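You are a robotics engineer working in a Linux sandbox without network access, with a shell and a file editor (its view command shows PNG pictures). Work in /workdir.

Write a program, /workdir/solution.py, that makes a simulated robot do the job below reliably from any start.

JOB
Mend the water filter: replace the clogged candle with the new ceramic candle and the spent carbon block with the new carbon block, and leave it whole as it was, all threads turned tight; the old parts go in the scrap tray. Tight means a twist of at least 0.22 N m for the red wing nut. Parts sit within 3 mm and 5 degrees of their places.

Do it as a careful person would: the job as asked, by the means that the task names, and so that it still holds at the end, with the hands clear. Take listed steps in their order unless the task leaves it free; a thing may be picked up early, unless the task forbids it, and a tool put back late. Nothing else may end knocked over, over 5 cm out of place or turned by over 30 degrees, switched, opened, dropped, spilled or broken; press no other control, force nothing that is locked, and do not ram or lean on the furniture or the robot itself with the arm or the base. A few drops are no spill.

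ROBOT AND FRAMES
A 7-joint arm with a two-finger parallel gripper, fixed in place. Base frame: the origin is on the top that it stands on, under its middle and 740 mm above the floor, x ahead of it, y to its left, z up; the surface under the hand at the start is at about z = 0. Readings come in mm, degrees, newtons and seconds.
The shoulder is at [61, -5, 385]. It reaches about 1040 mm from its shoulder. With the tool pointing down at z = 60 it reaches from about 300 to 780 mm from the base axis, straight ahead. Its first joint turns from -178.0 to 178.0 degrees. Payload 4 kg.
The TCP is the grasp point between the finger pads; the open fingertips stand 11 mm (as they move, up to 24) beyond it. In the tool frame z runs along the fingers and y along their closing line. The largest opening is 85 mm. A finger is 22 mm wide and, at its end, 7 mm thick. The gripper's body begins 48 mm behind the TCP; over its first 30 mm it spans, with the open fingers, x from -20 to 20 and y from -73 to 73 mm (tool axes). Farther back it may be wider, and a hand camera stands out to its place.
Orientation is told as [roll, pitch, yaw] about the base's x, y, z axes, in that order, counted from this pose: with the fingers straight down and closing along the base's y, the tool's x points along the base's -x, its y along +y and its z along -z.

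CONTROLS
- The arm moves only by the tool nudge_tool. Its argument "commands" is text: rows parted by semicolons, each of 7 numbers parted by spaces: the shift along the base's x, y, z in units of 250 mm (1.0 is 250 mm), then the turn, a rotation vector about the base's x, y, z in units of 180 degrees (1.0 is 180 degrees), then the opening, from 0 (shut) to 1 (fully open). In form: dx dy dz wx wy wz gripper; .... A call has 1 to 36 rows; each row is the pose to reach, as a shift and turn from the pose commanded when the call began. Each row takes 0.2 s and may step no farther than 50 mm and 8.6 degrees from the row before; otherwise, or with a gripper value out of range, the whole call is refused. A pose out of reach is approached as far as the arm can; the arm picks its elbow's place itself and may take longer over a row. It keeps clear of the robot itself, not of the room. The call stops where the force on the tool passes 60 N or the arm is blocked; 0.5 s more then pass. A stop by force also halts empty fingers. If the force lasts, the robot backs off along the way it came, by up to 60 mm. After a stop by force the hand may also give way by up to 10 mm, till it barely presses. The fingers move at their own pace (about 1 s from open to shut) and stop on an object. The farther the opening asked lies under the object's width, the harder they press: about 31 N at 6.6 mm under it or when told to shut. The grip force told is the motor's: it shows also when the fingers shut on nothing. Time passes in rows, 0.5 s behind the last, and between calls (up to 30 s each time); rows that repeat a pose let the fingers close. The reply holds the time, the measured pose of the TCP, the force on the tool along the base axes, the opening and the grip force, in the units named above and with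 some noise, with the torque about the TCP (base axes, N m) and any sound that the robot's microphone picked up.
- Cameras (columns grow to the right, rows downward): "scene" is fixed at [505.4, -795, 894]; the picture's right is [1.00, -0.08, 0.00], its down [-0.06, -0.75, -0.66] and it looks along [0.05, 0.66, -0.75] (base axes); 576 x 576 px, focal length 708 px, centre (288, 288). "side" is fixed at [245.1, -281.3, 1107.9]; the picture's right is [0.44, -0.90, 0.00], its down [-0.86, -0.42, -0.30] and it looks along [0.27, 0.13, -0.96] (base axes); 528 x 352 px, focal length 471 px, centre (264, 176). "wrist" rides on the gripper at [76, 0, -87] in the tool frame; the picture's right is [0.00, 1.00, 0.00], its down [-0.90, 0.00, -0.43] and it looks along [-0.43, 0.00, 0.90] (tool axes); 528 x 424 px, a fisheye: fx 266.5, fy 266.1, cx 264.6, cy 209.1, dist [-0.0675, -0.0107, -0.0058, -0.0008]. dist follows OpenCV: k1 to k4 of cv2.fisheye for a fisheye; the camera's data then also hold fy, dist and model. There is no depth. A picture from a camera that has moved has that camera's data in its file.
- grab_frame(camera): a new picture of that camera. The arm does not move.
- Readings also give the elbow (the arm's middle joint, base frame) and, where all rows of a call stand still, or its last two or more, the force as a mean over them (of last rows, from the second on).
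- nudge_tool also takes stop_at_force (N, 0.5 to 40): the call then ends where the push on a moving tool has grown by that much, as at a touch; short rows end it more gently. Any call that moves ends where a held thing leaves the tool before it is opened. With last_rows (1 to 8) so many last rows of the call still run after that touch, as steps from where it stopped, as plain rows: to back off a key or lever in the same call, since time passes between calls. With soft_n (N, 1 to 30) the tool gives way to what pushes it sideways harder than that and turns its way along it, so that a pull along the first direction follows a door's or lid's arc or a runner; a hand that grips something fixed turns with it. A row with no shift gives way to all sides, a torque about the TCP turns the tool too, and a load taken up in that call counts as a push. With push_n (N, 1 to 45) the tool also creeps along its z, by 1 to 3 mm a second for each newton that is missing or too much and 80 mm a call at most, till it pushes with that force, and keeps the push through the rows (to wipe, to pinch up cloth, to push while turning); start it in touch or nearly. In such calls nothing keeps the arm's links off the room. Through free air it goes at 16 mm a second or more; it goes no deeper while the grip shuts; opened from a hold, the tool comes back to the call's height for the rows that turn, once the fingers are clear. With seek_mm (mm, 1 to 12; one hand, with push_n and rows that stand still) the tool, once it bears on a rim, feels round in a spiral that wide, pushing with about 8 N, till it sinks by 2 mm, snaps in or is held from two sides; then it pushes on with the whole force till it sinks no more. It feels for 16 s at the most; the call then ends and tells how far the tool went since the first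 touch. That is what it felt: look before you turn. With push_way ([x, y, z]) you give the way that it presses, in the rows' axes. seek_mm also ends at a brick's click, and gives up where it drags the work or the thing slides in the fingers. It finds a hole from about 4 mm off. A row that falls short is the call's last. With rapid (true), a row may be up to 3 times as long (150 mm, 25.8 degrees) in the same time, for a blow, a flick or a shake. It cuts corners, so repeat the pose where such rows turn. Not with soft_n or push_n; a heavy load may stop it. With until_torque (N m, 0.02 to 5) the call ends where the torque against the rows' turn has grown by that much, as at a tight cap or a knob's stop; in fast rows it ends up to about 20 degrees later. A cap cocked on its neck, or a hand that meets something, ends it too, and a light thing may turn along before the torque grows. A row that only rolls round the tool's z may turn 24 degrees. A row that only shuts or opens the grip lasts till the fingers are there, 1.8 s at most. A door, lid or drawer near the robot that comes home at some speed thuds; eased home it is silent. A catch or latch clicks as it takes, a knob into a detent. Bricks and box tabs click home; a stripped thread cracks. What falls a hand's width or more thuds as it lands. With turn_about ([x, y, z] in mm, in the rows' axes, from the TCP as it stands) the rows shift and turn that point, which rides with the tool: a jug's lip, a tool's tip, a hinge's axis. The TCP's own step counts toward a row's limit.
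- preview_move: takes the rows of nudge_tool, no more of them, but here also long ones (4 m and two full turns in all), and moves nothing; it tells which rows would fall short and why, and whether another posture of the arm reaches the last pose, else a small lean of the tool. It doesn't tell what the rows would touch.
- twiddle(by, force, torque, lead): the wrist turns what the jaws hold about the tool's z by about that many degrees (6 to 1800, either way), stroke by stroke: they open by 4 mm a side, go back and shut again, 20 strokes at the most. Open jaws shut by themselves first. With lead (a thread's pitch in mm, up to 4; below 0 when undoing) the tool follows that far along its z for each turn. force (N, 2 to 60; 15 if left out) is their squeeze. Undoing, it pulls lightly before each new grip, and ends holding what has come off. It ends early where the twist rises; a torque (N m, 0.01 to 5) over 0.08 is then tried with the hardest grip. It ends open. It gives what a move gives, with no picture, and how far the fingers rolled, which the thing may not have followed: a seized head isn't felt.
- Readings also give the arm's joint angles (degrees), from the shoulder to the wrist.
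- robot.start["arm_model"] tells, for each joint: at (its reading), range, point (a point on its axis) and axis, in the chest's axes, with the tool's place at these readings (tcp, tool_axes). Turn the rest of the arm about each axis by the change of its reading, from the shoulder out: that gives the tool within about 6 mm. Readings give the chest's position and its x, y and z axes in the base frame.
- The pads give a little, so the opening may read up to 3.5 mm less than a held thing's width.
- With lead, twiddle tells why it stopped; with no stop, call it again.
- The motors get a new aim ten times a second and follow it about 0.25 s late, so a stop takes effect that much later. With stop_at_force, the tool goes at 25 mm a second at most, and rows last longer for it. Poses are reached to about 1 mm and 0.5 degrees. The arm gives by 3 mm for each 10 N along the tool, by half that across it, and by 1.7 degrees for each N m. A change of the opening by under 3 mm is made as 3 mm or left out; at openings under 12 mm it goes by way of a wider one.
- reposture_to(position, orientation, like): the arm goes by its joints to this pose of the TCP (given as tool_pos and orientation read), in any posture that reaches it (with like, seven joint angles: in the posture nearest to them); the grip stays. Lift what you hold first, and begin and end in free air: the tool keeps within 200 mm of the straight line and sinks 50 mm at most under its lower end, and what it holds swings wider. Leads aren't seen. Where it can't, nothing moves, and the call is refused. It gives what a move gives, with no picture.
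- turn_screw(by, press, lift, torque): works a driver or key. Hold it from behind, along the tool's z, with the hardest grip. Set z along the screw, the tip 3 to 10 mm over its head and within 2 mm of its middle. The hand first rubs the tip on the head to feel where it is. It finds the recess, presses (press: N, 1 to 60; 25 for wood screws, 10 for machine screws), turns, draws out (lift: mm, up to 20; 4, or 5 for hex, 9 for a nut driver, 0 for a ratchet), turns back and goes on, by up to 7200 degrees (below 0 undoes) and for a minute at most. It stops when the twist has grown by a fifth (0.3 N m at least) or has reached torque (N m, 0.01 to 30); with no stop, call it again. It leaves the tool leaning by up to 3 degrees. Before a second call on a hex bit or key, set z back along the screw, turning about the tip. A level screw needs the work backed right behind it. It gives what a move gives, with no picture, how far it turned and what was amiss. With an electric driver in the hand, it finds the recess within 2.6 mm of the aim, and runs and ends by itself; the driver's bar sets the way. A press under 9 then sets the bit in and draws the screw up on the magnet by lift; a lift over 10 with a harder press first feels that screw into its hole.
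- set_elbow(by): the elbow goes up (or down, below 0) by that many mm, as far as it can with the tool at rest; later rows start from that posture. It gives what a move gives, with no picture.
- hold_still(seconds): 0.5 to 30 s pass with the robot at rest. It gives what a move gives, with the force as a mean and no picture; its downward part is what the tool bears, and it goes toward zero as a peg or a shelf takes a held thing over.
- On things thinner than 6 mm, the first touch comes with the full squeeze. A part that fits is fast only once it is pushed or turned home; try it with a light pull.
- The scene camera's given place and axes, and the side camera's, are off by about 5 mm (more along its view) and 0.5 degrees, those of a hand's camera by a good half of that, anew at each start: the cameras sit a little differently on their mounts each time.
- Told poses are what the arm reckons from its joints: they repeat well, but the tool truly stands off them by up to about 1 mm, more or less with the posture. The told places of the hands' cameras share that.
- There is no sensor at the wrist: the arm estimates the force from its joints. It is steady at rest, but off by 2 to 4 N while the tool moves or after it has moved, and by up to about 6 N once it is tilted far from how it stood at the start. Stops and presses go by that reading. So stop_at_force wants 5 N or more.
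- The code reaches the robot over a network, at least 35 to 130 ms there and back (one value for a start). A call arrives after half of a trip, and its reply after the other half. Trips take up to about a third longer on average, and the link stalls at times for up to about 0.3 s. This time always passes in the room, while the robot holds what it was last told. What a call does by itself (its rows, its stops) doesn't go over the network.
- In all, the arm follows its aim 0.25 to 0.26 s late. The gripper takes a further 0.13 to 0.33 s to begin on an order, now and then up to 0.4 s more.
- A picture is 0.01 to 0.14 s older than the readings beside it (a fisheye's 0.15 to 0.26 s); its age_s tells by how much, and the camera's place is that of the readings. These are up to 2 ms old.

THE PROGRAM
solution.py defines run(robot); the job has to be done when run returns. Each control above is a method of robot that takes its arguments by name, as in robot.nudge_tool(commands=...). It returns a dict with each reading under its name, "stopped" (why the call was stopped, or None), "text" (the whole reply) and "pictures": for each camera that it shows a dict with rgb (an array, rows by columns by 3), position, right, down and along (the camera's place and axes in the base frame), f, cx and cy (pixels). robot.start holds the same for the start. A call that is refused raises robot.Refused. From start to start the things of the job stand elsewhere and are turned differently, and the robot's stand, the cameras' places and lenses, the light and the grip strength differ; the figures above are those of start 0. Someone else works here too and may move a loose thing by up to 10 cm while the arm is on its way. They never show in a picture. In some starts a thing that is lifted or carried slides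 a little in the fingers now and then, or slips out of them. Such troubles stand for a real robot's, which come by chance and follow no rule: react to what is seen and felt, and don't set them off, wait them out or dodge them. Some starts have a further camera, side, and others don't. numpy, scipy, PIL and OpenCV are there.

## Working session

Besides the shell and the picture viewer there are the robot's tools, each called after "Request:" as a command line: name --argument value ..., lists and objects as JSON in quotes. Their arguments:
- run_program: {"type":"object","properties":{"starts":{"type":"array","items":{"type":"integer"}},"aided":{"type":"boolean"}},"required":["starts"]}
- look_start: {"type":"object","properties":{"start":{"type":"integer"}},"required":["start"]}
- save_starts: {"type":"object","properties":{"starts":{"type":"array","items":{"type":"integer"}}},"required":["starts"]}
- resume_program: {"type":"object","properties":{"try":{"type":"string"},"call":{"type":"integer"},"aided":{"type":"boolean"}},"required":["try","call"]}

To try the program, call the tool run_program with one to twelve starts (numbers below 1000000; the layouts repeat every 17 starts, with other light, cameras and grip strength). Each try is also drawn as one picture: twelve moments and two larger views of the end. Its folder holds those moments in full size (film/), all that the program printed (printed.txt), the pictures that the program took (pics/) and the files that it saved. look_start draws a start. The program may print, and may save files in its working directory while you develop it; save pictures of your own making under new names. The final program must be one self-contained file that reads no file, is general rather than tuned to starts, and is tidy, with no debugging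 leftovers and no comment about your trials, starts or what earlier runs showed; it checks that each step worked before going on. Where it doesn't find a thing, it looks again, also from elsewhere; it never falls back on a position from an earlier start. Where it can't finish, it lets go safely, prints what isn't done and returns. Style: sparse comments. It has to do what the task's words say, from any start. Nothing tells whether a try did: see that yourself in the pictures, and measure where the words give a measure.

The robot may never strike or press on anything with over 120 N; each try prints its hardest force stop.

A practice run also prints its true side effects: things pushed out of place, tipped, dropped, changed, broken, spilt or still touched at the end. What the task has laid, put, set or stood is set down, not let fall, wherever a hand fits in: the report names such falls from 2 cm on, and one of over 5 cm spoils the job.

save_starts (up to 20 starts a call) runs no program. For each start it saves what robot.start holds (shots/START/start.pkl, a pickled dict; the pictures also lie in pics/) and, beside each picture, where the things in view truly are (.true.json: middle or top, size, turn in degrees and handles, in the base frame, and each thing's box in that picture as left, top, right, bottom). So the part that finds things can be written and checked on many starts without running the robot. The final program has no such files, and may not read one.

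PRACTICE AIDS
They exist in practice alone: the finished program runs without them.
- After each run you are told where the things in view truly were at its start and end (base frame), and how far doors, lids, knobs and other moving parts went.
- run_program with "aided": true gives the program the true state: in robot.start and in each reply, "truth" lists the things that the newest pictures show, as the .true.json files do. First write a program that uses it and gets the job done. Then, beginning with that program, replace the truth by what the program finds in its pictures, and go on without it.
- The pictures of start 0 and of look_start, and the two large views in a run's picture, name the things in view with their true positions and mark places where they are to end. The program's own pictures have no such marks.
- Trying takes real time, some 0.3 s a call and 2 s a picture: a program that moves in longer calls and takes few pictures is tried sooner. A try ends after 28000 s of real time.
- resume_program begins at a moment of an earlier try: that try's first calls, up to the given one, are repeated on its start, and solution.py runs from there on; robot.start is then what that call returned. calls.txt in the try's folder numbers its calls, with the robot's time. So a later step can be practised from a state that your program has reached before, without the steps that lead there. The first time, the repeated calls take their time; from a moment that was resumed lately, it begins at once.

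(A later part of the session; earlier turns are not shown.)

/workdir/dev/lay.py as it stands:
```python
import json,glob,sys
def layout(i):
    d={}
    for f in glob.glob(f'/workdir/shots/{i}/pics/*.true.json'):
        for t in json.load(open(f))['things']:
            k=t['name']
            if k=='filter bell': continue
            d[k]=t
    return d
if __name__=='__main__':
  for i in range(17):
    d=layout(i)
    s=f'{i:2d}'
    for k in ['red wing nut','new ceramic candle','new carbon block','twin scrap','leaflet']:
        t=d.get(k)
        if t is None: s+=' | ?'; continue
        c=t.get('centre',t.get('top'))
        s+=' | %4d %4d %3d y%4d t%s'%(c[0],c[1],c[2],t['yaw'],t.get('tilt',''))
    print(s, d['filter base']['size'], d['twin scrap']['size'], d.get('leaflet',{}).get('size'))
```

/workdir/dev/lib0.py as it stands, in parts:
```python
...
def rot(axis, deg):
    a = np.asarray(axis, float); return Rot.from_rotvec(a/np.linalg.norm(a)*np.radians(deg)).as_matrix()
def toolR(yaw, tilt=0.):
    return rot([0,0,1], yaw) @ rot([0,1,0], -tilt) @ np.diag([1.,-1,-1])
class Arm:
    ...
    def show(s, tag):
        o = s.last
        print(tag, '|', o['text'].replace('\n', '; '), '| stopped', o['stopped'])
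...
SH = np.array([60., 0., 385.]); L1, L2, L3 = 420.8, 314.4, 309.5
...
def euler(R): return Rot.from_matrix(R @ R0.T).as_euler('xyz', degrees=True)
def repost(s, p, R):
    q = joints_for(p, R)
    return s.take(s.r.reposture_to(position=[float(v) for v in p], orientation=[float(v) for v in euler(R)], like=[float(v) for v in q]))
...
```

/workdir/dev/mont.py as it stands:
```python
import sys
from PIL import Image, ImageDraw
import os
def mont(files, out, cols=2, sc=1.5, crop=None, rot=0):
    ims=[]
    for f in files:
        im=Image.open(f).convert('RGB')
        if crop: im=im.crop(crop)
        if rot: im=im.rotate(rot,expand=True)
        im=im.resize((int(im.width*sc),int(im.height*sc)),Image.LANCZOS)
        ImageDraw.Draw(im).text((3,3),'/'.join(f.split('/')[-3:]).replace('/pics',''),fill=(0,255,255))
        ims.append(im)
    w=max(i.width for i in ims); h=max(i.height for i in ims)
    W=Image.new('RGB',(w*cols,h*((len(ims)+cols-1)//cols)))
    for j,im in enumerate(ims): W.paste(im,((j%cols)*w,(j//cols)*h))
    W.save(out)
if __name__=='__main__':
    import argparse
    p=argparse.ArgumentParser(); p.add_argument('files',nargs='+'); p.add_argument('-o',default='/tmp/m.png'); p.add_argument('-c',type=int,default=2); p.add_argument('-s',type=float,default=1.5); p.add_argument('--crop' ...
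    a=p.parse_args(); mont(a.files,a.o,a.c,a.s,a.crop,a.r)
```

```bash
cd /workdir; python3 dev/mont.py $(for i in 1 2 3 5 7 9 10 13 15 16 19 24; do ls shots/$i/pics/*wrist.png; done) -r 180 -s 0.95 -c 3 -o /tmp/a.png; cat runs/007_start0/pics/084_wrist.json; python3 -c "
import pickle
s=pickle.load(open('shots/3/start.pkl','rb'))
print(s.keys()); print({k:(v if k!='rgb' else v.shape) for k,v in s['pictures']['wrist'].items()})"
```

```text
{"position": [560.7, -128.2, 145.5], "right": [0.5618, -0.8273, -0.003], "down": [-0.7452, -0.5076, 0.4325], "along": [-0.3593, -0.2408, -0.9017], "f": 266.5, "cx": 264.6, "cy": 209.1, "fy": 266.1, "dist": [-0.0675, -0.0107, -0.0058, -0.0008], "model": "fisheye", "age_s": 0.2}dict_keys(['stopped', 'text', 'clock', 'tool_pos', 'orientation', 'force', 'moment', 'finger_gap', 'gripper_force', 'joint angles', 'elbow', 'chest position', 'chest axes', 'pictures', 'arm_model'])
{'position': array([ 349.5, -170.7,  482.1]), 'right': array([-2.e-04,  1.e+00, -1.e-04]), 'down': array([9.030e-01, 2.000e-04, 4.298e-01]), 'along': array([ 0.4298, -0.    , -0.903 ]), 'f': 266.5, 'cx': 264.6, 'cy': 209.1, 'fy': 266.1, 'dist': array([-0.0675, -0.0107, -0.0058, -0.0008]), 'model': 'fisheye', 'age_s': 0.154, 'rgb': (424, 528, 3)}
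```

View /tmp/a.png

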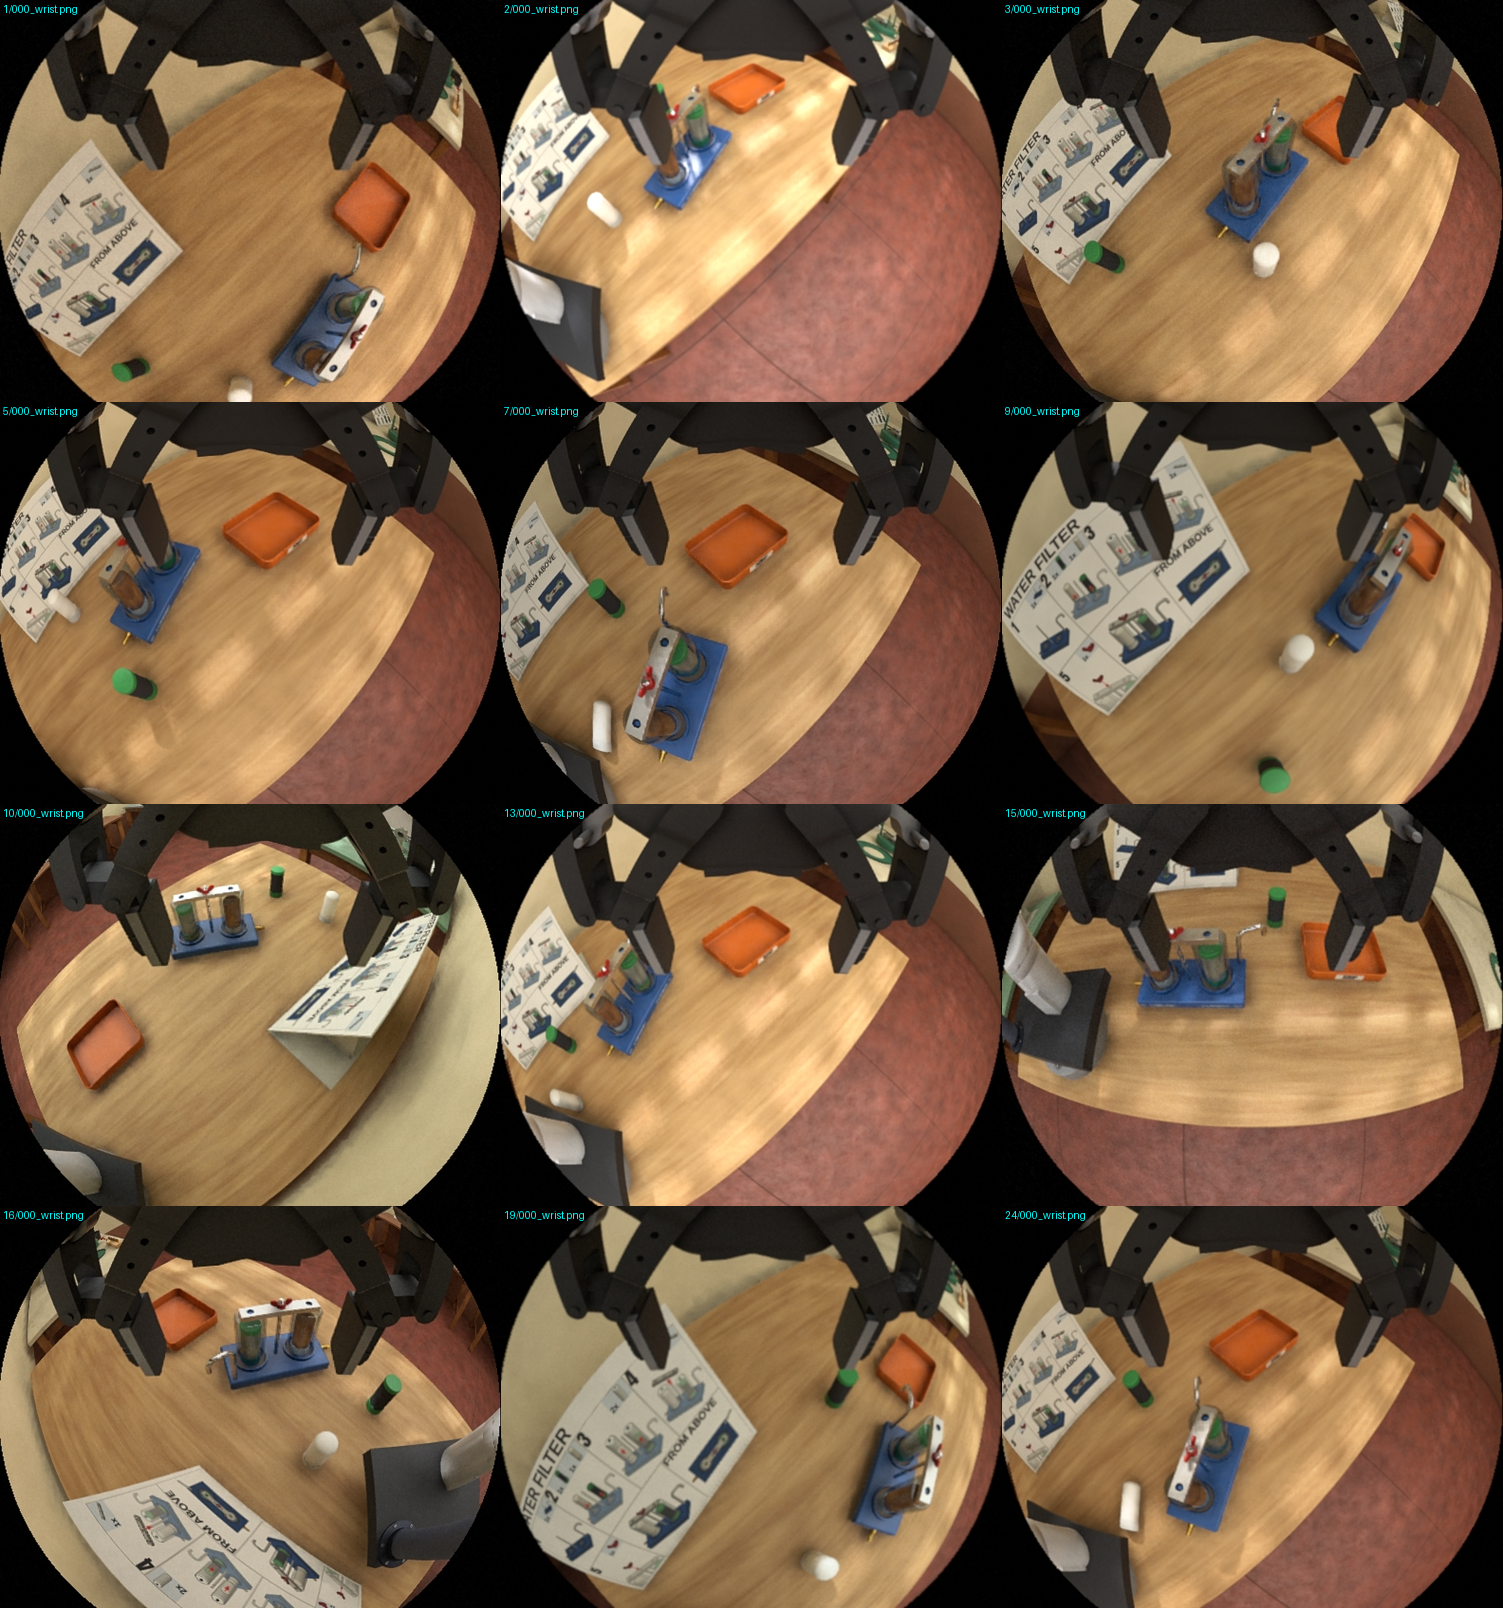

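```bash
cd /workdir; cat dev/e10.py; cut -c1-170 runs/014_start0/printed.txt | head -70; ls runs/014_start0 runs/014_start0/film
```

```text
def run(robot):
    t0=time.time()
    a = Arm(robot); a.g = 0; G = 50/85
    a.rows([([0,0,0],[0,0,0],G)]+[([0,0,0],[0,0,22.5*i],G) for i in range(1,9)]); a.show('open')
    a.take(robot.hold_still(seconds=1)); a.show('still')
    a.grip(0); a.show('grip')
    for i in range(30):
        a.rows([([0,0,0],[0,0,-6],0)]*4); a.show('more')
        if i%3==2: tr(robot, 'nut', 'base', cam='wrist')
    a.grip(G); a.show('open')
    print(time.time()-t0)
open | 635.6 [603.8,-99.7,194.2] [0.1,0.3,-151.9] [-1.3,0.9,1.0] [-0.29,-0.5,0.09] 49.5 0.0 j=[-42, 67, -74, 79, 64, 79, -4] 
still | 637.2 [603.6,-98.9,194.6] [0.1,0.2,-152.0] [-1.3,1.1,1.4] [-0.23,-0.51,0.05] 49.5 0.0 j=[-42, 67, -74, 79, 64, 79, -4] mean force: [-1.22, 1.05, 1.37]
grip | 639.0 [603.1,-98.1,194.7] [0.0,0.2,-152.0] [0.6,2.7,0.4] [-0.52,-0.33,-0.05] 41.1 30.3 j=[-42, 67, -74, 79, 64, 79, -4] mean force: [-0.16, 1.99, 1.07]
more | 640.4 [603.0,-98.1,194.6] [0.0,0.2,-157.7] [-1.4,0.2,1.0] [0.12,-0.18,0.17] 41.1 29.8 j=[-42, 66, -73, 79, 63, 79, -9] mean force: [-1.31, 0.32, 0.92]
more | 641.8 [603.0,-98.1,194.6] [-0.1,0.2,-163.6] [-0.5,0.5,0.4] [0.19,0.06,0.22] 41.1 31.0 j=[-42, 66, -72, 79, 62, 78, -14] mean force: [-0.59, 0.31, 0.32]
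more | 643.2 [603.0,-98.0,194.6] [-0.1,0.2,-169.7] [-2.0,0.5,0.9] [0.03,-0.54,0.17] 41.1 30.9 j=[-42, 65, -71, 79, 62, 78, -20] mean force: [-2.0, 0.46, 1.02]
   T filter base [614.0, -102.0, 94.0] -56.0 0 [0.0, 187.0] {}
   T red wing nut [603.0, -98.0, 178.0] 100.0 0 [169.0, 187.0] {}
more | 644.7 [603.1,-98.0,194.5] [-0.1,0.3,-175.7] [-0.4,-0.3,0.0] [-0.04,-0.05,0.2] 41.1 30.8 j=[-41, 65, -70, 79, 61, 77, -26] mean force: [-0.19, -0.37, -0.01]
more | 646.1 [602.9,-98.0,194.5] [-0.2,0.2,178.3] [-0.9,0.4,-1.1] [-0.19,-0.24,0.29] 41.1 29.4 j=[-41, 64, -69, 80, 60, 76, -31] mean force: [-0.79, 0.06, -1.0]
more | 647.4 [602.9,-98.0,194.4] [-0.2,0.1,172.0] [-0.4,1.7,-0.9] [-0.3,-0.1,0.13] 40.7 27.8 j=[-41, 64, -68, 79, 59, 76, -38] mean force: [-0.41, 1.49, -0.69]
   T filter base [614.0, -102.0, 94.0] -56.0 0 [0.0, 187.0] {}
   T red wing nut [603.0, -98.0, 178.0] 98.0 0 [169.0, 187.0] {}
more | 648.9 [603.2,-97.9,194.4] [0.0,0.2,165.7] [-0.1,1.4,-0.3] [-0.11,0.0,-0.16] 39.6 24.7 j=[-40, 63, -67, 79, 58, 75, -43] mean force: [0.16, 1.06, -0.5]
more | 650.3 [603.1,-98.0,194.4] [-0.1,0.1,159.9] [-1.2,1.6,-0.4] [-0.28,-0.3,-0.14] 38.1 26.4 j=[-40, 62, -66, 79, 57, 74, -49] mean force: [-1.08, 1.48, -0.26]
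more | 651.7 [603.3,-98.0,194.6] [-0.1,0.2,153.7] [-1.0,1.0,1.3] [-0.27,-0.06,-0.34] 36.1 27.9 j=[-40, 62, -66, 79, 57, 74, -55] mean force: [-1.08, 0.93, 1.38]
   T filter base [614.0, -102.0, 94.0] -56.0 0 [0.0, 187.0] {}
   T red wing nut [603.0, -98.0, 178.0] 98.0 0 [169.0, 187.0] {}
more | 653.9 [603.2,-98.0,195.4] [-0.1,0.1,147.7] [-0.3,3.0,2.3] [-0.05,0.04,-0.18] 15.6 30.5 j=[-40, 62, -64, 79, 56, 73, -60] mean force: [0.47, 1.03, 1.03]
more | 655.3 [603.4,-98.3,195.4] [-0.3,0.1,142.3] [0.3,3.4,3.2] [0.03,-0.2,0.07] 15.2 30.9 j=[-40, 61, -63, 79, 55, 72, -65] mean force: [0.29, 3.34, 3.2]
more | 656.7 [603.5,-98.3,195.4] [-0.1,-0.1,136.3] [0.3,4.3,2.6] [-0.23,-0.09,0.06] 15.2 30.7 j=[-39, 61, -62, 79, 54, 72, -70] mean force: [0.28, 3.86, 2.66]
   T filter base [614.0, -102.0, 94.0] -56.0 0 [0.0, 187.0] {}
   T red wing nut [603.0, -98.0, 178.0] 116.0 0 [169.0, 187.0] {}
more | 658.1 [603.6,-98.4,195.5] [-0.1,0.1,130.3] [-1.2,4.1,2.1] [-0.03,-0.23,0.11] 15.6 30.9 j=[-39, 60, -61, 79, 53, 71, -76] mean force: [-1.03, 3.94, 2.24]
more | 659.5 [603.6,-98.4,195.7] [-0.3,-0.1,124.5] [1.7,5.4,2.1] [-0.38,0.1,0.15] 15.6 30.8 j=[-39, 59, -60, 79, 52, 70, -81] mean force: [1.26, 5.12, 2.65]
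more | 660.9 [603.8,-98.9,195.7] [-0.3,-0.2,118.1] [1.6,3.5,2.9] [-0.17,-0.01,0.29] 16.1 30.4 j=[-39, 59, -59, 79, 51, 70, -87] mean force: [1.54, 3.55, 2.77]
   T filter base [614.0, -102.0, 94.0] -56.0 0 [0.0, 187.0] {}
   T red wing nut [603.0, -98.0, 178.0] 106.0 0 [169.0, 187.0] {}
more | 662.4 [603.7,-98.7,195.8] [0.0,-0.1,112.3] [1.7,3.0,3.6] [-0.24,-0.23,0.14] 16.1 30.5 j=[-38, 58, -58, 79, 50, 70, -92] mean force: [1.55, 3.01, 3.53]
more | 663.8 [603.5,-98.8,195.9] [-0.2,-0.1,106.4] [0.7,2.9,3.5] [-0.09,0.12,0.1] 16.5 30.9 j=[-38, 58, -56, 79, 49, 68, -97] mean force: [0.66, 2.74, 3.37]
more | 665.1 [603.7,-99.6,195.9] [-0.1,-0.1,99.9] [0.5,1.2,3.1] [0.09,-0.23,0.07] 16.1 30.7 j=[-38, 57, -56, 79, 48, 68, -103] mean force: [0.56, 1.2, 3.18]
   T filter base [614.0, -102.0, 94.0] -56.0 0 [0.0, 187.0] {}
   T red wing nut [603.0, -98.0, 178.0] 106.0 0 [169.0, 187.0] {}
more | 666.6 [603.6,-100.3,196.0] [0.0,-0.2,94.0] [-0.5,1.6,5.6] [-0.04,0.03,0.1] 16.1 30.6 j=[-37, 57, -54, 79, 47, 68, -108] mean force: [-0.19, 1.84, 5.16]
more | 668.0 [603.2,-101.1,195.9] [-0.1,-0.1,87.6] [-1.5,0.6,6.6] [-0.23,0.04,-0.1] 15.6 31.0 j=[-36, 56, -52, 79, 46, 67, -114] mean force: [-1.14, 0.8, 5.89]
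more | 669.5 [603.1,-100.7,195.8] [-0.1,0.1,82.4] [0.0,0.5,6.2] [0.02,-0.02,0.16] 15.2 30.8 j=[-36, 56, -52, 79, 45, 67, -119] mean force: [-0.34, 1.05, 5.57]
   T filter base [614.0, -102.0, 94.0] -56.0 0 [0.0, 187.0] {}
   T red wing nut [603.0, -98.0, 178.0] 105.0 0 [169.0, 187.0] {}
more | 670.9 [603.1,-100.4,195.9] [0.0,0.2,76.4] [-1.5,1.5,2.8] [-0.26,-0.15,0.19] 15.2 30.6 j=[-36, 55, -50, 79, 44, 66, -124] mean force: [-1.52, 1.45, 3.15]
more | 672.3 [602.9,-100.3,195.9] [0.1,0.2,70.6] [-0.6,2.0,3.7] [0.01,-0.15,0.21] 15.6 30.5 j=[-35, 55, -49, 79, 43, 66, -129] mean force: [-0.74, 1.98, 4.04]
more | 673.7 [602.8,-100.2,195.9] [0.1,0.3,64.8] [-0.4,1.5,2.7] [-0.26,-0.3,0.42] 15.6 31.0 j=[-35, 54, -49, 79, 42, 66, -135] mean force: [-0.47, 1.25, 3.18]
   T filter base [614.0, -102.0, 94.0] -56.0 0 [0.0, 187.0] {}
   T red wing nut [603.0, -98.0, 178.0] 90.0 0 [169.0, 187.0] {}
more | 675.2 [602.8,-100.0,195.9] [0.2,0.3,59.0] [0.0,1.8,5.2] [0.06,0.04,0.59] 16.1 30.5 j=[-34, 54, -47, 79, 41, 65, -140] mean force: [0.23, 1.9, 4.61]
more | 676.6 [602.8,-99.6,195.9] [-0.1,0.2,53.1] [0.2,2.1,5.1] [0.05,0.11,0.58] 16.7 30.4 j=[-34, 53, -45, 79, 40, 64, -145] mean force: [0.39, 1.75, 4.74]
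more | 677.9 [602.8,-99.5,195.8] [0.0,0.2,47.0] [-1.1,3.4,3.0] [-0.33,-0.28,0.64] 16.7 30.6 j=[-33, 53, -44, 79, 38, 63, -150] mean force: [-0.91, 3.46, 3.38]
   T filter base [614.0, -102.0, 94.0] -56.0 0 [0.0, 187.0] {}
   T red wing nut [603.0, -98.0, 178.0] 77.0 0 [169.0, 187.0] {}
more | 679.4 [602.8,-99.3,195.8] [0.1,0.3,41.2] [-0.6,2.6,3.6] [-0.09,-0.35,0.74] 17.2 31.2 j=[-33, 53, -44, 79, 38, 63, -156] mean force: [-0.48, 2.52, 3.42]
more | 680.8 [602.7,-99.2,195.8] [-0.2,0.0,35.4] [-0.6,2.2,5.0] [0.17,-0.23,0.61] 17.2 30.7 j=[-32, 52, -42, 80, 36, 62, -160] mean force: [-0.72, 2.23, 4.9]
more | 682.2 [602.7,-99.1,195.8] [-0.1,0.1,29.5] [1.0,1.7,3.3] [-0.21,0.01,0.65] 17.6 30.8 j=[-31, 51, -39, 80, 34, 61, -165] mean force: [0.86, 1.34, 3.24]
   T filter base [614.0, -102.0, 94.0] -56.0 0 [0.0, 187.0] {}
   T red wing nut [603.0, -98.0, 178.0] 61.0 0 [169.0, 187.0] {}
open | 683.9 [602.8,-99.0,194.8] [-0.1,0.1,27.9] [-0.4,2.0,-0.2] [-0.21,-0.09,-0.1] 50.4 0.1 j=[-31, 51, -39, 80, 34, 61, -166] mean force: [0.08, 1.76, 0.74]
127.75424122810364
runs/014_start0:
calls.txt
film
film.png
pics
printed.txt
solution.py

runs/014_start0/film:
00_537s.png
01_537s.png
02_568s.png
03_568s.png
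04_598s.png
05_598s.png
06_631s.png
07_631s.png
08_665s.png
09_665s.png
10_684s.png
11_684s.png
```

```bash
cd /workdir; cat > dev/e11.py <<'E'
def run(robot):
    a = Arm(robot)
    a.show('start')
    a.repost([350, -450, 300], toolR(-120, 0)); a.show('a')
    a.repost([700, -100, 260], toolR(60, 0)); a.show('b')
E
cat dev/lib0.py dev/e11.py > solution.py
```

```text
(no output)
```

Request:
run_program --starts '[1,14]' --aided true

```text
start 1: the program ran to its end; ended at 18 s after 2 calls; force stops 0; side effects: none; picture: runs/015_start1/film.png
truly, at the start (base frame, mm): filter base middle [347.0, -154.0, 94.0], turned -35.0 degrees; new ceramic candle middle [224.0, 13.0, 55.0], turned 37.0 degrees; filter bell middle [290.0, -121.0, 98.0], turned -35.0 degrees; new carbon block middle [238.0, 229.0, 54.0], turned 27.0 degrees; filter bell middle [383.0, -187.0, 98.0], turned -35.0 degrees; clamp bar middle [337.0, -154.0, 163.0], turned -35.0 degrees; red wing nut middle [337.0, -154.0, 178.0], turned -35.0 degrees; clogged candle middle [290.0, -121.0, 85.0], turned -35.0 degrees; spent carbon block middle [383.0, -187.0, 84.0], turned -35.0 degrees; twin scrap top [615.0, -304.0, 4.0], turned -45.0 degrees
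truly, at the end (base frame, mm): filter base middle [347.0, -154.0, 94.0], turned -35.0 degrees; new ceramic candle middle [224.0, 13.0, 55.0], turned 37.0 degrees; filter bell middle [290.0, -121.0, 98.0], turned -35.0 degrees; new carbon block middle [238.0, 229.0, 54.0], turned 27.0 degrees; filter bell middle [383.0, -187.0, 98.0], turned -35.0 degrees; clamp bar middle [337.0, -154.0, 163.0], turned -35.0 degrees; red wing nut middle [337.0, -154.0, 178.0], turned -35.0 degrees; clogged candle middle [290.0, -121.0, 85.0], turned -35.0 degrees; spent carbon block middle [383.0, -187.0, 84.0], turned -35.0 degrees; twin scrap top [615.0, -304.0, 4.0], turned -45.0 degrees; scrap tray middle [615.0, -304.0, 18.0], turned -45.0 degrees
start | 0.0 [460.2,-1.8,421.6] [0.0,-0.1,0.0] [0.2,0.0,0.1] [0.0,0.0,0.05] 85.2 0.1 j=[128, -47, 77, 91, 46, 99, 133] 
a | 10.5 [349.8,-450.3,300.1] [-0.1,0.1,60.0] [1.7,0.4,2.0] [0.0,0.4,-0.05] 85.2 0.0 j=[-56, 35, 2, 77, -2, 68, -62] 
b | 17.8 [700.0,-99.5,259.8] [0.0,-0.1,-119.9] [-1.0,-0.8,0.7] [0.02,-0.13,0.0] 85.2 0.1 j=[-10, 54, -2, 48, 1, 78, 68]

start 14: the program ran to its end; ended at 12 s after 2 calls; force stops 0; side effects: none; picture: runs/015_start14/film.png
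truly, at the start (base frame, mm): filter base middle [434.0, -183.0, 94.0], turned -50.0 degrees; new ceramic candle middle [446.0, 30.0, 55.0], turned -74.0 degrees; filter bell middle [387.0, -137.0, 98.0], turned -50.0 degrees; new carbon block middle [258.0, -66.0, 54.0], turned 41.0 degrees; filter bell middle [460.0, -224.0, 98.0], turned -50.0 degrees; clamp bar middle [424.0, -181.0, 163.0], turned -50.0 degrees; red wing nut middle [424.0, -181.0, 178.0], turned -50.0 degrees; clogged candle middle [387.0, -137.0, 85.0], turned -50.0 degrees; spent carbon block middle [460.0, -224.0, 84.0], turned -50.0 degrees; twin scrap top [686.0, -375.0, 4.0], turned -45.0 degrees
truly, at the end (base frame, mm): filter base middle [434.0, -183.0, 94.0], turned -50.0 degrees; new ceramic candle middle [446.0, 30.0, 55.0], turned -74.0 degrees; filter bell middle [387.0, -137.0, 98.0], turned -50.0 degrees; new carbon block middle [258.0, -66.0, 54.0], turned 41.0 degrees; filter bell middle [460.0, -224.0, 98.0], turned -50.0 degrees; clamp bar middle [424.0, -181.0, 163.0], turned -50.0 degrees; red wing nut middle [424.0, -181.0, 178.0], turned -50.0 degrees; clogged candle middle [387.0, -137.0, 85.0], turned -50.0 degrees; spent carbon block middle [460.0, -224.0, 84.0], turned -50.0 degrees; twin scrap top [686.0, -375.0, 4.0], turned -45.0 degrees; scrap tray middle [686.0, -375.0, 18.0], turned -45.0 degrees
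start | 0.0 [310.0,-302.6,420.1] [0.0,0.0,0.0] [0.0,-0.2,-0.1] [0.04,-0.01,-0.02] 85.2 0.0 j=[-47, 12, 5, 91, -1, 78, -128] 
a | 4.1 [349.7,-450.1,299.9] [0.0,-0.1,60.0] [-0.4,-1.6,0.7] [0.36,-0.06,0.0] 85.2 0.0 j=[-58, 36, -2, 76, 1, 68, -63] 
b | 11.5 [700.2,-100.2,259.3] [0.0,-0.1,-120.2] [0.3,-1.0,0.3] [0.1,-0.08,-0.07] 85.2 0.1 j=[-9, 54, 0, 48, 0, 78, 69]
```

```bash
cd /workdir; ls runs/015_start1/film; cat runs/015_start1/calls.txt; cat > /tmp/t.py <<'E'
import sys; sys.path.insert(0,'dev')
from lib0 import *
import json,glob
from PIL import Image, ImageDraw
def fk(q):
    Z=[0,0,1];Y=[0,1,0]
    A=rot(Z,q[0])@rot(Y,q[1])@rot(Z,-q[2]); e=SH+A[:,2]*L1
    B=A@rot(Y,q[3])@rot(Z,-q[4]); w=e+B[:,2]*L2
    C=B@rot(Y,q[5])@rot(Z,180-q[6]); return w+C[:,2]*L3,C,e,w
qs=[np.array(q,float) for q in ([128, -47, 77, 91, 46, 99, 133],[-56, 35, 2, 77, -2, 68, -62],[-10, 54, -2, 48, 1, 78, 68])]
for q in qs: print(fk(q)[0], euler(fk(q)[1]))
c=json.load(open('runs/015_start1/pics/000_scene.json'))
def pr(p):
    d=p-np.array(c['position']); z=d@c['along']; return (c['cx']+c['f']*(d@c['right'])/z, c['cy']+c['f']*(d@c['down'])/z)
fs=sorted(glob.glob('runs/015_start1/film/*.png'))
ims=[]
for f in fs:
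    im=Image.open(f).convert('RGB'); d=ImageDraw.Draw(im); s=im.width/576
    for a,b in ((0,1),(1,2)):
        d.line([tuple(s*v for v in pr(fk(qs[a]+(qs[b]-qs[a])*t)[0])) for t in np.linspace(0,1,40)],fill=(0,255,255))
    im.save('/tmp/f_'+f.split('/')[-1])
print(im.size)
E
python3 /tmp/t.py; python3 dev/mont.py /tmp/f_*.png -s 0.7 -c 4 -o /tmp/a.png; rm /tmp/f_*.png
```

```text
00_0s.png
01_0s.png
02_11s.png
03_11s.png
04_11s.png
05_11s.png
06_18s.png
07_18s.png
08_18s.png
09_18s.png
10_18s.png
11_18s.png
1 10.5 s reposture_to
2 17.8 s reposture_to
[457.3052072  -13.15552765 410.46285136] [-0.06761314  0.25425726  0.70056963]
[ 352.33663522 -445.70399229  302.55352729] [-0.3492422  -0.61574934 59.61462598]
[ 700.08170668 -101.07329916  257.6070565 ] [  -0.22045864    0.60087386 -120.61775738]
(640, 400)
```

View /tmp/a.png

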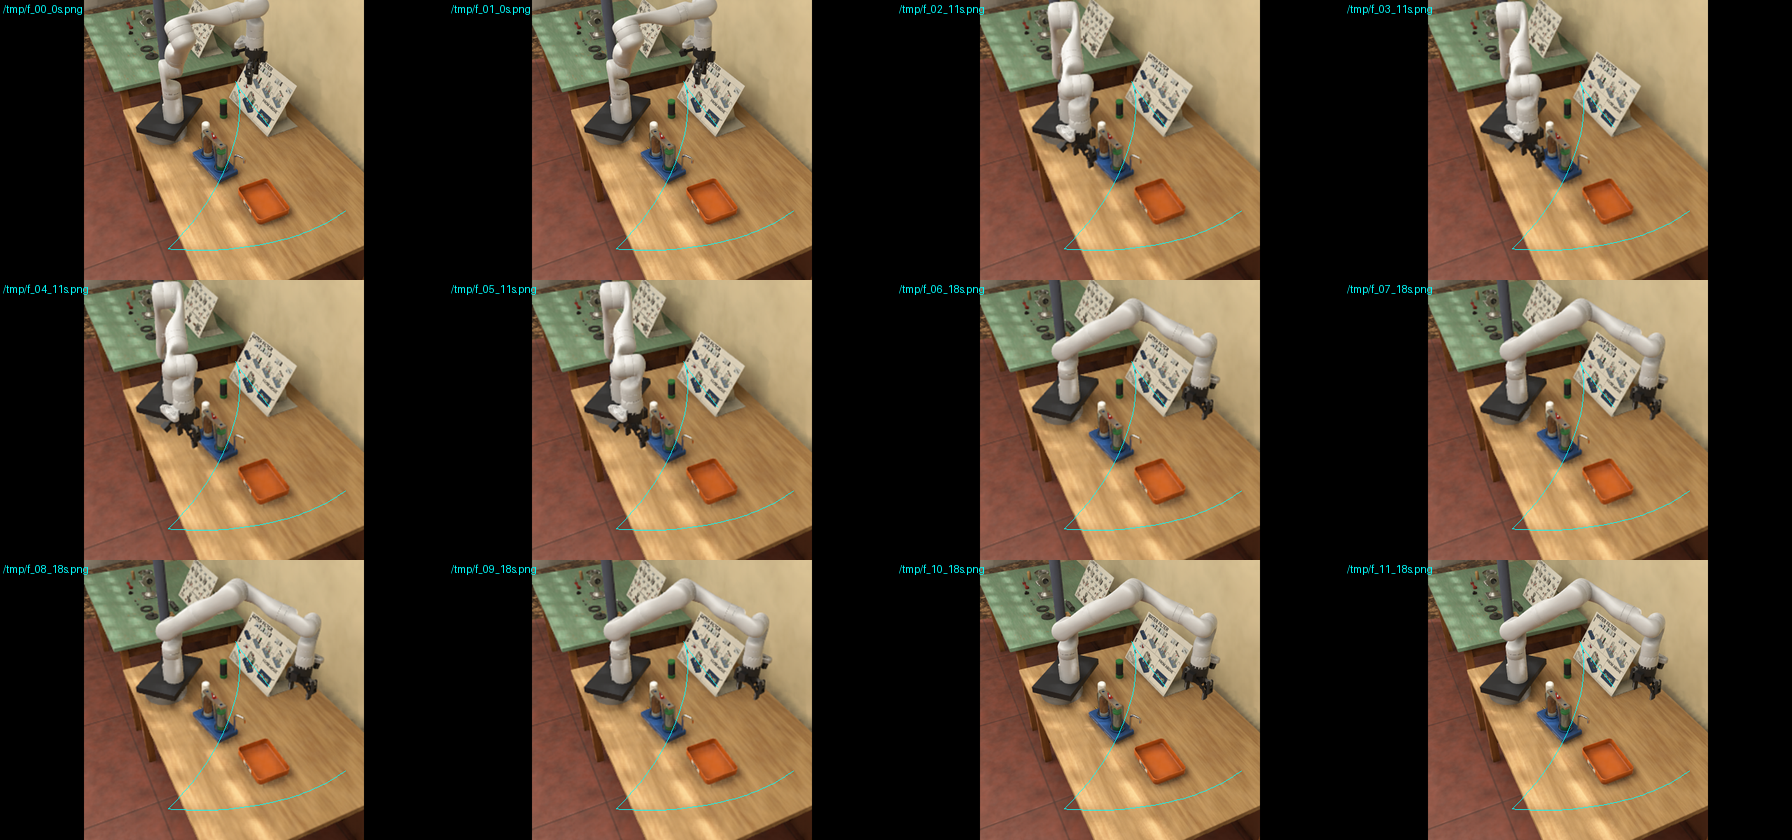

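```bash
mkdir -p /workdir/src; cd /workdir; cat > dev/col.py <<'E'
import sys,json,glob,pickle,numpy as np,cv2
sys.path.insert(0,'/workdir/dev')
from lay import layout
import matplotlib
E
python3 -c "import matplotlib; print(matplotlib.__version__)"; cat > dev/col.py <<'E'
import sys,json,glob,pickle,numpy as np,cv2,os
sys.path.insert(0,'/workdir/dev')
from lay import layout
def proj(c,P):
    d=np.asarray(P,float)-c['position']; x=d@c['right']; y=d@c['down']; z=d@c['along']
    if 'dist' in c:
        r=np.hypot(x,y); t=np.arctan2(r,z); k=c['dist']; td=t*(1+k[0]*t**2+k[1]*t**4+k[2]*t**6+k[3]*t**8)
        return np.stack([c['cx']+c['f']*td*x/r, c['cy']+c['fy']*td*y/r],-1)
    return np.stack([c['cx']+c['f']*x/z,c['cy']+c['f']*y/z],-1)
for s in sorted(int(os.path.basename(p)) for p in glob.glob('/workdir/shots/*'))[:34]:
    st=pickle.load(open(f'/workdir/shots/{s}/start.pkl','rb')); L=layout(s)
    out=f'{s:2d}'
    for cam in ('scene','side','wrist'):
        c=st['pictures'][cam]; im=c['rgb'].astype(float)+4
        R,G,B=im[...,0],im[...,1],im[...,2]
        a=np.log(R/G); b=np.log(G/B)
        m=(a>0.1)&(a<0.5)&(b>0.3)&(b<0.8)&(R>90)&(R<250)
        out+=' | %3d %3d %3d a%.2f+-%.2f b%.2f+-%.2f sat%.2f'%(*np.median(im[m],0),np.median(a[m]),a[m].std(),np.median(b[m]),b[m].std(),(R>=257).mean())
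    print(out)
E
python3 dev/col.py
```

```text
 0 | 165 130  85 a0.24+-0.03 b0.41+-0.04 sat0.00 | 156 124  81 a0.22+-0.03 b0.42+-0.04 sat0.00 | 172 132  88 a0.26+-0.03 b0.39+-0.04 sat0.00
 1 | 190 150  94 a0.24+-0.05 b0.45+-0.06 sat0.01 | 179 137  88 a0.27+-0.04 b0.44+-0.06 sat0.00 | 169 126  78 a0.30+-0.06 b0.47+-0.07 sat0.00
 2 | 191 146  93 a0.27+-0.04 b0.44+-0.05 sat0.01 | 159 115  70 a0.32+-0.04 b0.50+-0.06 sat0.00 | 215 167 109 a0.25+-0.06 b0.41+-0.04 sat0.09
 3 | 173 131  83 a0.30+-0.07 b0.46+-0.08 sat0.00 | 170 133  87 a0.26+-0.07 b0.43+-0.08 sat0.00 | 179 138  89 a0.26+-0.05 b0.43+-0.05 sat0.00
 4 | 167 127  81 a0.27+-0.06 b0.45+-0.06 sat0.00 | 174 133  85 a0.27+-0.05 b0.45+-0.06 sat0.00 | 183 140  89 a0.26+-0.04 b0.44+-0.05 sat0.00
 5 | 182 135  86 a0.29+-0.04 b0.45+-0.05 sat0.01 | 134 102  65 a0.28+-0.05 b0.46+-0.05 sat0.00 | 183 140  89 a0.27+-0.04 b0.44+-0.05 sat0.00
 6 | 201 145  89 a0.36+-0.07 b0.49+-0.09 sat0.02 | 176 134  85 a0.27+-0.05 b0.45+-0.06 sat0.00 | 166 130  82 a0.24+-0.05 b0.44+-0.06 sat0.00
 7 | 173 137  90 a0.23+-0.04 b0.41+-0.04 sat0.00 | 203 150  97 a0.30+-0.03 b0.43+-0.04 sat0.08 | 167 129  84 a0.26+-0.05 b0.42+-0.05 sat0.00
 8 | 182 121  74 a0.40+-0.05 b0.50+-0.06 sat0.03 | 180 139  89 a0.26+-0.03 b0.44+-0.04 sat0.00 | 180 140  90 a0.25+-0.05 b0.43+-0.05 sat0.00
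 9 | 194 155 100 a0.25+-0.07 b0.44+-0.08 sat0.01 | 193 146  92 a0.28+-0.05 b0.46+-0.07 sat0.01 | 163 128  82 a0.24+-0.04 b0.44+-0.05 sat0.00
10 | 168 137  90 a0.24+-0.06 b0.43+-0.06 sat0.00 | 167 131  86 a0.24+-0.03 b0.42+-0.04 sat0.00 | 175 140  93 a0.21+-0.06 b0.41+-0.05 sat0.00
11 | 160 119  75 a0.30+-0.04 b0.45+-0.06 sat0.00 | 161 122  79 a0.28+-0.05 b0.43+-0.06 sat0.00 | 200 141  87 a0.34+-0.04 b0.48+-0.05 sat0.00
12 | 168 131  83 a0.26+-0.05 b0.44+-0.06 sat0.00 | 163 126  81 a0.25+-0.03 b0.44+-0.04 sat0.00 | 182 138  88 a0.28+-0.05 b0.44+-0.06 sat0.00
13 | 168 131  84 a0.25+-0.04 b0.44+-0.05 sat0.00 | 155 120  78 a0.26+-0.06 b0.42+-0.07 sat0.00 | 205 160 103 a0.25+-0.06 b0.42+-0.04 sat0.03
14 | 177 142  89 a0.26+-0.08 b0.47+-0.09 sat0.00 | 161 115  70 a0.33+-0.03 b0.49+-0.05 sat0.00 | 166 128  81 a0.26+-0.04 b0.45+-0.05 sat0.00
15 | 175 135  87 a0.26+-0.04 b0.43+-0.05 sat0.00 | 163 124  80 a0.27+-0.04 b0.44+-0.05 sat0.00 | 187 147  97 a0.24+-0.03 b0.41+-0.05 sat0.00
16 | 187 141  90 a0.29+-0.05 b0.44+-0.06 sat0.00 | 194 149  96 a0.27+-0.04 b0.43+-0.05 sat0.01 | 164 127  83 a0.25+-0.04 b0.41+-0.05 sat0.00
17 | 180 139  88 a0.30+-0.07 b0.46+-0.08 sat0.00 | 161 124  81 a0.26+-0.04 b0.43+-0.05 sat0.00 | 151 116  78 a0.26+-0.03 b0.40+-0.04 sat0.00
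18 | 198 153  98 a0.26+-0.05 b0.44+-0.05 sat0.05 | 160 120  76 a0.29+-0.06 b0.44+-0.07 sat0.00 | 171 131  85 a0.26+-0.04 b0.42+-0.05 sat0.00
19 | 171 135  87 a0.24+-0.04 b0.44+-0.05 sat0.00 | 171 134  85 a0.25+-0.06 b0.45+-0.06 sat0.00 | 157 124  80 a0.24+-0.05 b0.42+-0.06 sat0.00
20 | 165 131  83 a0.23+-0.03 b0.44+-0.04 sat0.00 | 166 135  88 a0.20+-0.04 b0.42+-0.05 sat0.00 | 177 139  91 a0.26+-0.06 b0.42+-0.06 sat0.00
21 | 179 137  87 a0.27+-0.03 b0.44+-0.04 sat0.00 | 167 122  75 a0.31+-0.04 b0.48+-0.05 sat0.00 | 213 155  97 a0.32+-0.06 b0.46+-0.06 sat0.08
22 | 179 136  87 a0.27+-0.03 b0.44+-0.04 sat0.00 | 181 139  89 a0.27+-0.04 b0.44+-0.05 sat0.01 | 170 131  85 a0.26+-0.04 b0.42+-0.05 sat0.00
23 | 158 119  75 a0.30+-0.07 b0.46+-0.07 sat0.00 | 170 129  82 a0.28+-0.06 b0.44+-0.06 sat0.00 | 144 108  68 a0.28+-0.04 b0.45+-0.06 sat0.00
24 | 167 130  83 a0.25+-0.04 b0.44+-0.05 sat0.00 | 170 131  84 a0.26+-0.05 b0.44+-0.06 sat0.00 | 168 128  81 a0.28+-0.05 b0.45+-0.06 sat0.00
25 | 182 139  90 a0.27+-0.03 b0.43+-0.05 sat0.00 | 171 134  87 a0.25+-0.05 b0.42+-0.06 sat0.00 | 176 137  89 a0.26+-0.06 b0.42+-0.06 sat0.00
26 | 174 135  86 a0.26+-0.06 b0.45+-0.06 sat0.00 | 189 146  91 a0.26+-0.06 b0.47+-0.07 sat0.01 | 173 133  85 a0.26+-0.05 b0.44+-0.06 sat0.00
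27 | 178 139  91 a0.26+-0.05 b0.43+-0.05 sat0.00 | 211 165 108 a0.25+-0.04 b0.42+-0.04 sat0.05 | 173 136  93 a0.24+-0.04 b0.38+-0.05 sat0.00
28 | 176 136  89 a0.26+-0.03 b0.42+-0.04 sat0.00 | 176 130  80 a0.30+-0.03 b0.47+-0.05 sat0.01 | 187 143  92 a0.27+-0.05 b0.44+-0.05 sat0.00
29 | 160 123  79 a0.26+-0.03 b0.44+-0.04 sat0.00 | 178 132  84 a0.29+-0.03 b0.44+-0.04 sat0.00 | 169 134  88 a0.22+-0.04 b0.41+-0.05 sat0.00
30 | 168 132  85 a0.24+-0.04 b0.43+-0.05 sat0.00 | 179 132  85 a0.30+-0.04 b0.43+-0.06 sat0.00 | 205 162 102 a0.23+-0.06 b0.44+-0.06 sat0.03
31 | 188 147  93 a0.28+-0.07 b0.46+-0.08 sat0.01 | 181 139  89 a0.25+-0.03 b0.44+-0.04 sat0.00 | 165 124  78 a0.28+-0.05 b0.45+-0.06 sat0.00
32 | 153 117  75 a0.27+-0.05 b0.45+-0.06 sat0.00 | 176 134  85 a0.27+-0.06 b0.45+-0.07 sat0.00 | 185 140  90 a0.29+-0.04 b0.43+-0.05 sat0.00
33 | 189 140  89 a0.30+-0.06 b0.45+-0.06 sat0.00 | 175 133  87 a0.29+-0.06 b0.45+-0.07 sat0.00 | 184 138  89 a0.28+-0.04 b0.43+-0.05 sat0.00Traceback (most recent call last):
  File "<string>", line 1, in <module>
    import matplotlib; print(matplotlib.__version__)
    ^^^^^^^^^^^^^^^^^
ModuleNotFoundError: No module named 'matplotlib'
```

```bash
cd /workdir; cat > dev/smp.py <<'E'
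import sys,numpy as np
from PIL import Image
def smp(f,pts,rot=True):
    im=np.asarray(Image.open(f).convert('RGB')).astype(float)
    if rot: im=im[::-1,::-1]
    for n,(x,y) in pts.items():
        c=im[y-1:y+2,x-1:x+2].reshape(-1,3).mean(0); d=c+8
        print('%-14s %3d %3d %3d  a %.2f b %.2f'%(n,*c,np.log(d[0]/d[1]),np.log(d[1]/d[2])))
P='runs/007_start0/pics/'
smp(P+'084_wrist.png',dict(wood=(200,240),nut=(285,192),nuthub=(263,207),plate=(260,350),tray=(8,260),finger=(190,150),link=(130,60),shadow=(263,216),woodshadow=(260,305)))
smp(P+'102_wrist.png',dict(bar=(264,250),barfar=(264,160),hole=(264,295),side=(480,250),refl=(190,230)))
smp(P+'123_wrist.png',dict(knob=(264,231),bellshoulder=(240,230),bellin=(264,260),bar=(207,195),candle=(180,90),green=(392,165),spent=(378,195),blackbody=(320,60),floor=(30,230),tray=(340,390),traywall=(290,380),paper=(440,80),wall=(500,210)))
smp(P+'125_wrist.png',dict(green=(244,108),greenside=(244,118),black=(244,135),greenfoot=(246,160),candletop=(72,165),candle=(84,180),candlefoot=(97,197),clog=(262,240),knob=(262,214)))
smp('shots/2/pics/000_wrist.png',dict(sun=(220,215),sun2=(100,385),candle=(108,218),floor=(400,300),plate=(190,205),paper=(40,190),tray=(260,90),plateglare=(207,165),stand=(70,340),arm=(40,310)))
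smp('shots/8/pics/000_scene.png',dict(wood=(300,450),candle=(373,235),tray=(180,420),floor=(100,180),back=(480,390),back2=(520,310),wall=(560,560)),False)
smp('shots/0/pics/000_scene.png',dict(wood=(200,450),candle=(97,320),tray=(440,470),floor=(20,540),paper=(330,130),wall=(500,100),foot=(350,200),gtable=(80,50),green=(216,206),nut=(312,243),sun=(180,430)),False)
E
python3 dev/smp.py; python3 dev/mont.py runs/010_start0/pics/{235,238,243,249,252,257,263,266,269,274,277,280}_wrist.png -r 180 -s 1.0 -c 3 -o /tmp/b.png
```

```text
wood           159 123  83  a 0.25 b 0.36
nut             64  18   7  a 1.01 b 0.54
nuthub          67  18  11  a 1.04 b 0.29
plate           41  61  94  a -0.33 b -0.39
tray           135  59  20  a 0.76 b 0.87
finger          54  42  32  a 0.22 b 0.22
link            33  26  21  a 0.18 b 0.16
shadow          93  68  44  a 0.28 b 0.38
woodshadow     112  85  60  a 0.25 b 0.31
bar            142 134 126  a 0.05 b 0.06
barfar         125 115 102  a 0.08 b 0.11
hole            57  45  32  a 0.21 b 0.28
side            40  59  95  a -0.34 b -0.43
refl           221 176 125  a 0.22 b 0.33
knob            54  87 136  a -0.42 b -0.42
bellshoulder    96  82  62  a 0.14 b 0.26
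bellin         145 115  75  a 0.22 b 0.39
bar            181 173 163  a 0.04 b 0.06
candle         196 172 147  a 0.12 b 0.15
green           58 115  59  a -0.62 b 0.61
spent          104  91  75  a 0.12 b 0.18
blackbody       36  33  28  a 0.08 b 0.11
floor          140  79  64  a 0.52 b 0.18
tray           196  95  40  a 0.68 b 0.75
traywall       123  56  27  a 0.71 b 0.61
paper           34  28  21  a 0.17 b 0.20
wall           148 107  63  a 0.31 b 0.48
green           61 128  67  a -0.67 b 0.59
greenside       48  99  48  a -0.65 b 0.65
black           39  34  30  a 0.11 b 0.10
greenfoot       47  82  42  a -0.49 b 0.58
candletop      185 166 140  a 0.11 b 0.16
candle         168 141 107  a 0.17 b 0.26
candlefoot     165 153 141  a 0.07 b 0.08
clog           102  66  41  a 0.40 b 0.41
knob            49  78 121  a -0.41 b -0.41
sun            238 187 125  a 0.23 b 0.39
sun2            52  46  45  a 0.10 b 0.03
candle         254 252 230  a 0.01 b 0.09
floor          190 120 103  a 0.43 b 0.14
plate           68 108 171  a -0.42 b -0.43
paper          203 194 172  a 0.04 b 0.11
tray           255 127  47  a 0.66 b 0.90
plateglare     146 167 213  a -0.13 b -0.23
stand           70  69  70  a 0.01 b -0.02
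arm            199 189 180  a 0.05 b 0.05
wood           189 126  74  a 0.39 b 0.48
candle         167 128  92  a 0.25 b 0.31
tray           245 121  71  a 0.67 b 0.49
floor          156  76  55  a 0.67 b 0.29
back           130  81  43  a 0.44 b 0.56
back2           86  62  36  a 0.30 b 0.45
wall           184 139  95  a 0.26 b 0.35
wood           199 159 111  a 0.21 b 0.34
candle         189 177 155  a 0.07 b 0.12
tray           191  94  34  a 0.67 b 0.88
floor          120  74  61  a 0.45 b 0.16
paper          176 173 157  a 0.02 b 0.09
wall           168 152 115  a 0.10 b 0.26
foot           128 121 103  a 0.05 b 0.15
gtable          86 107  79  a -0.20 b 0.28
green           53 119  61  a -0.73 b 0.61
nut            108  33  25  a 1.03 b 0.21
sun            213 175 122  a 0.19 b 0.34
```

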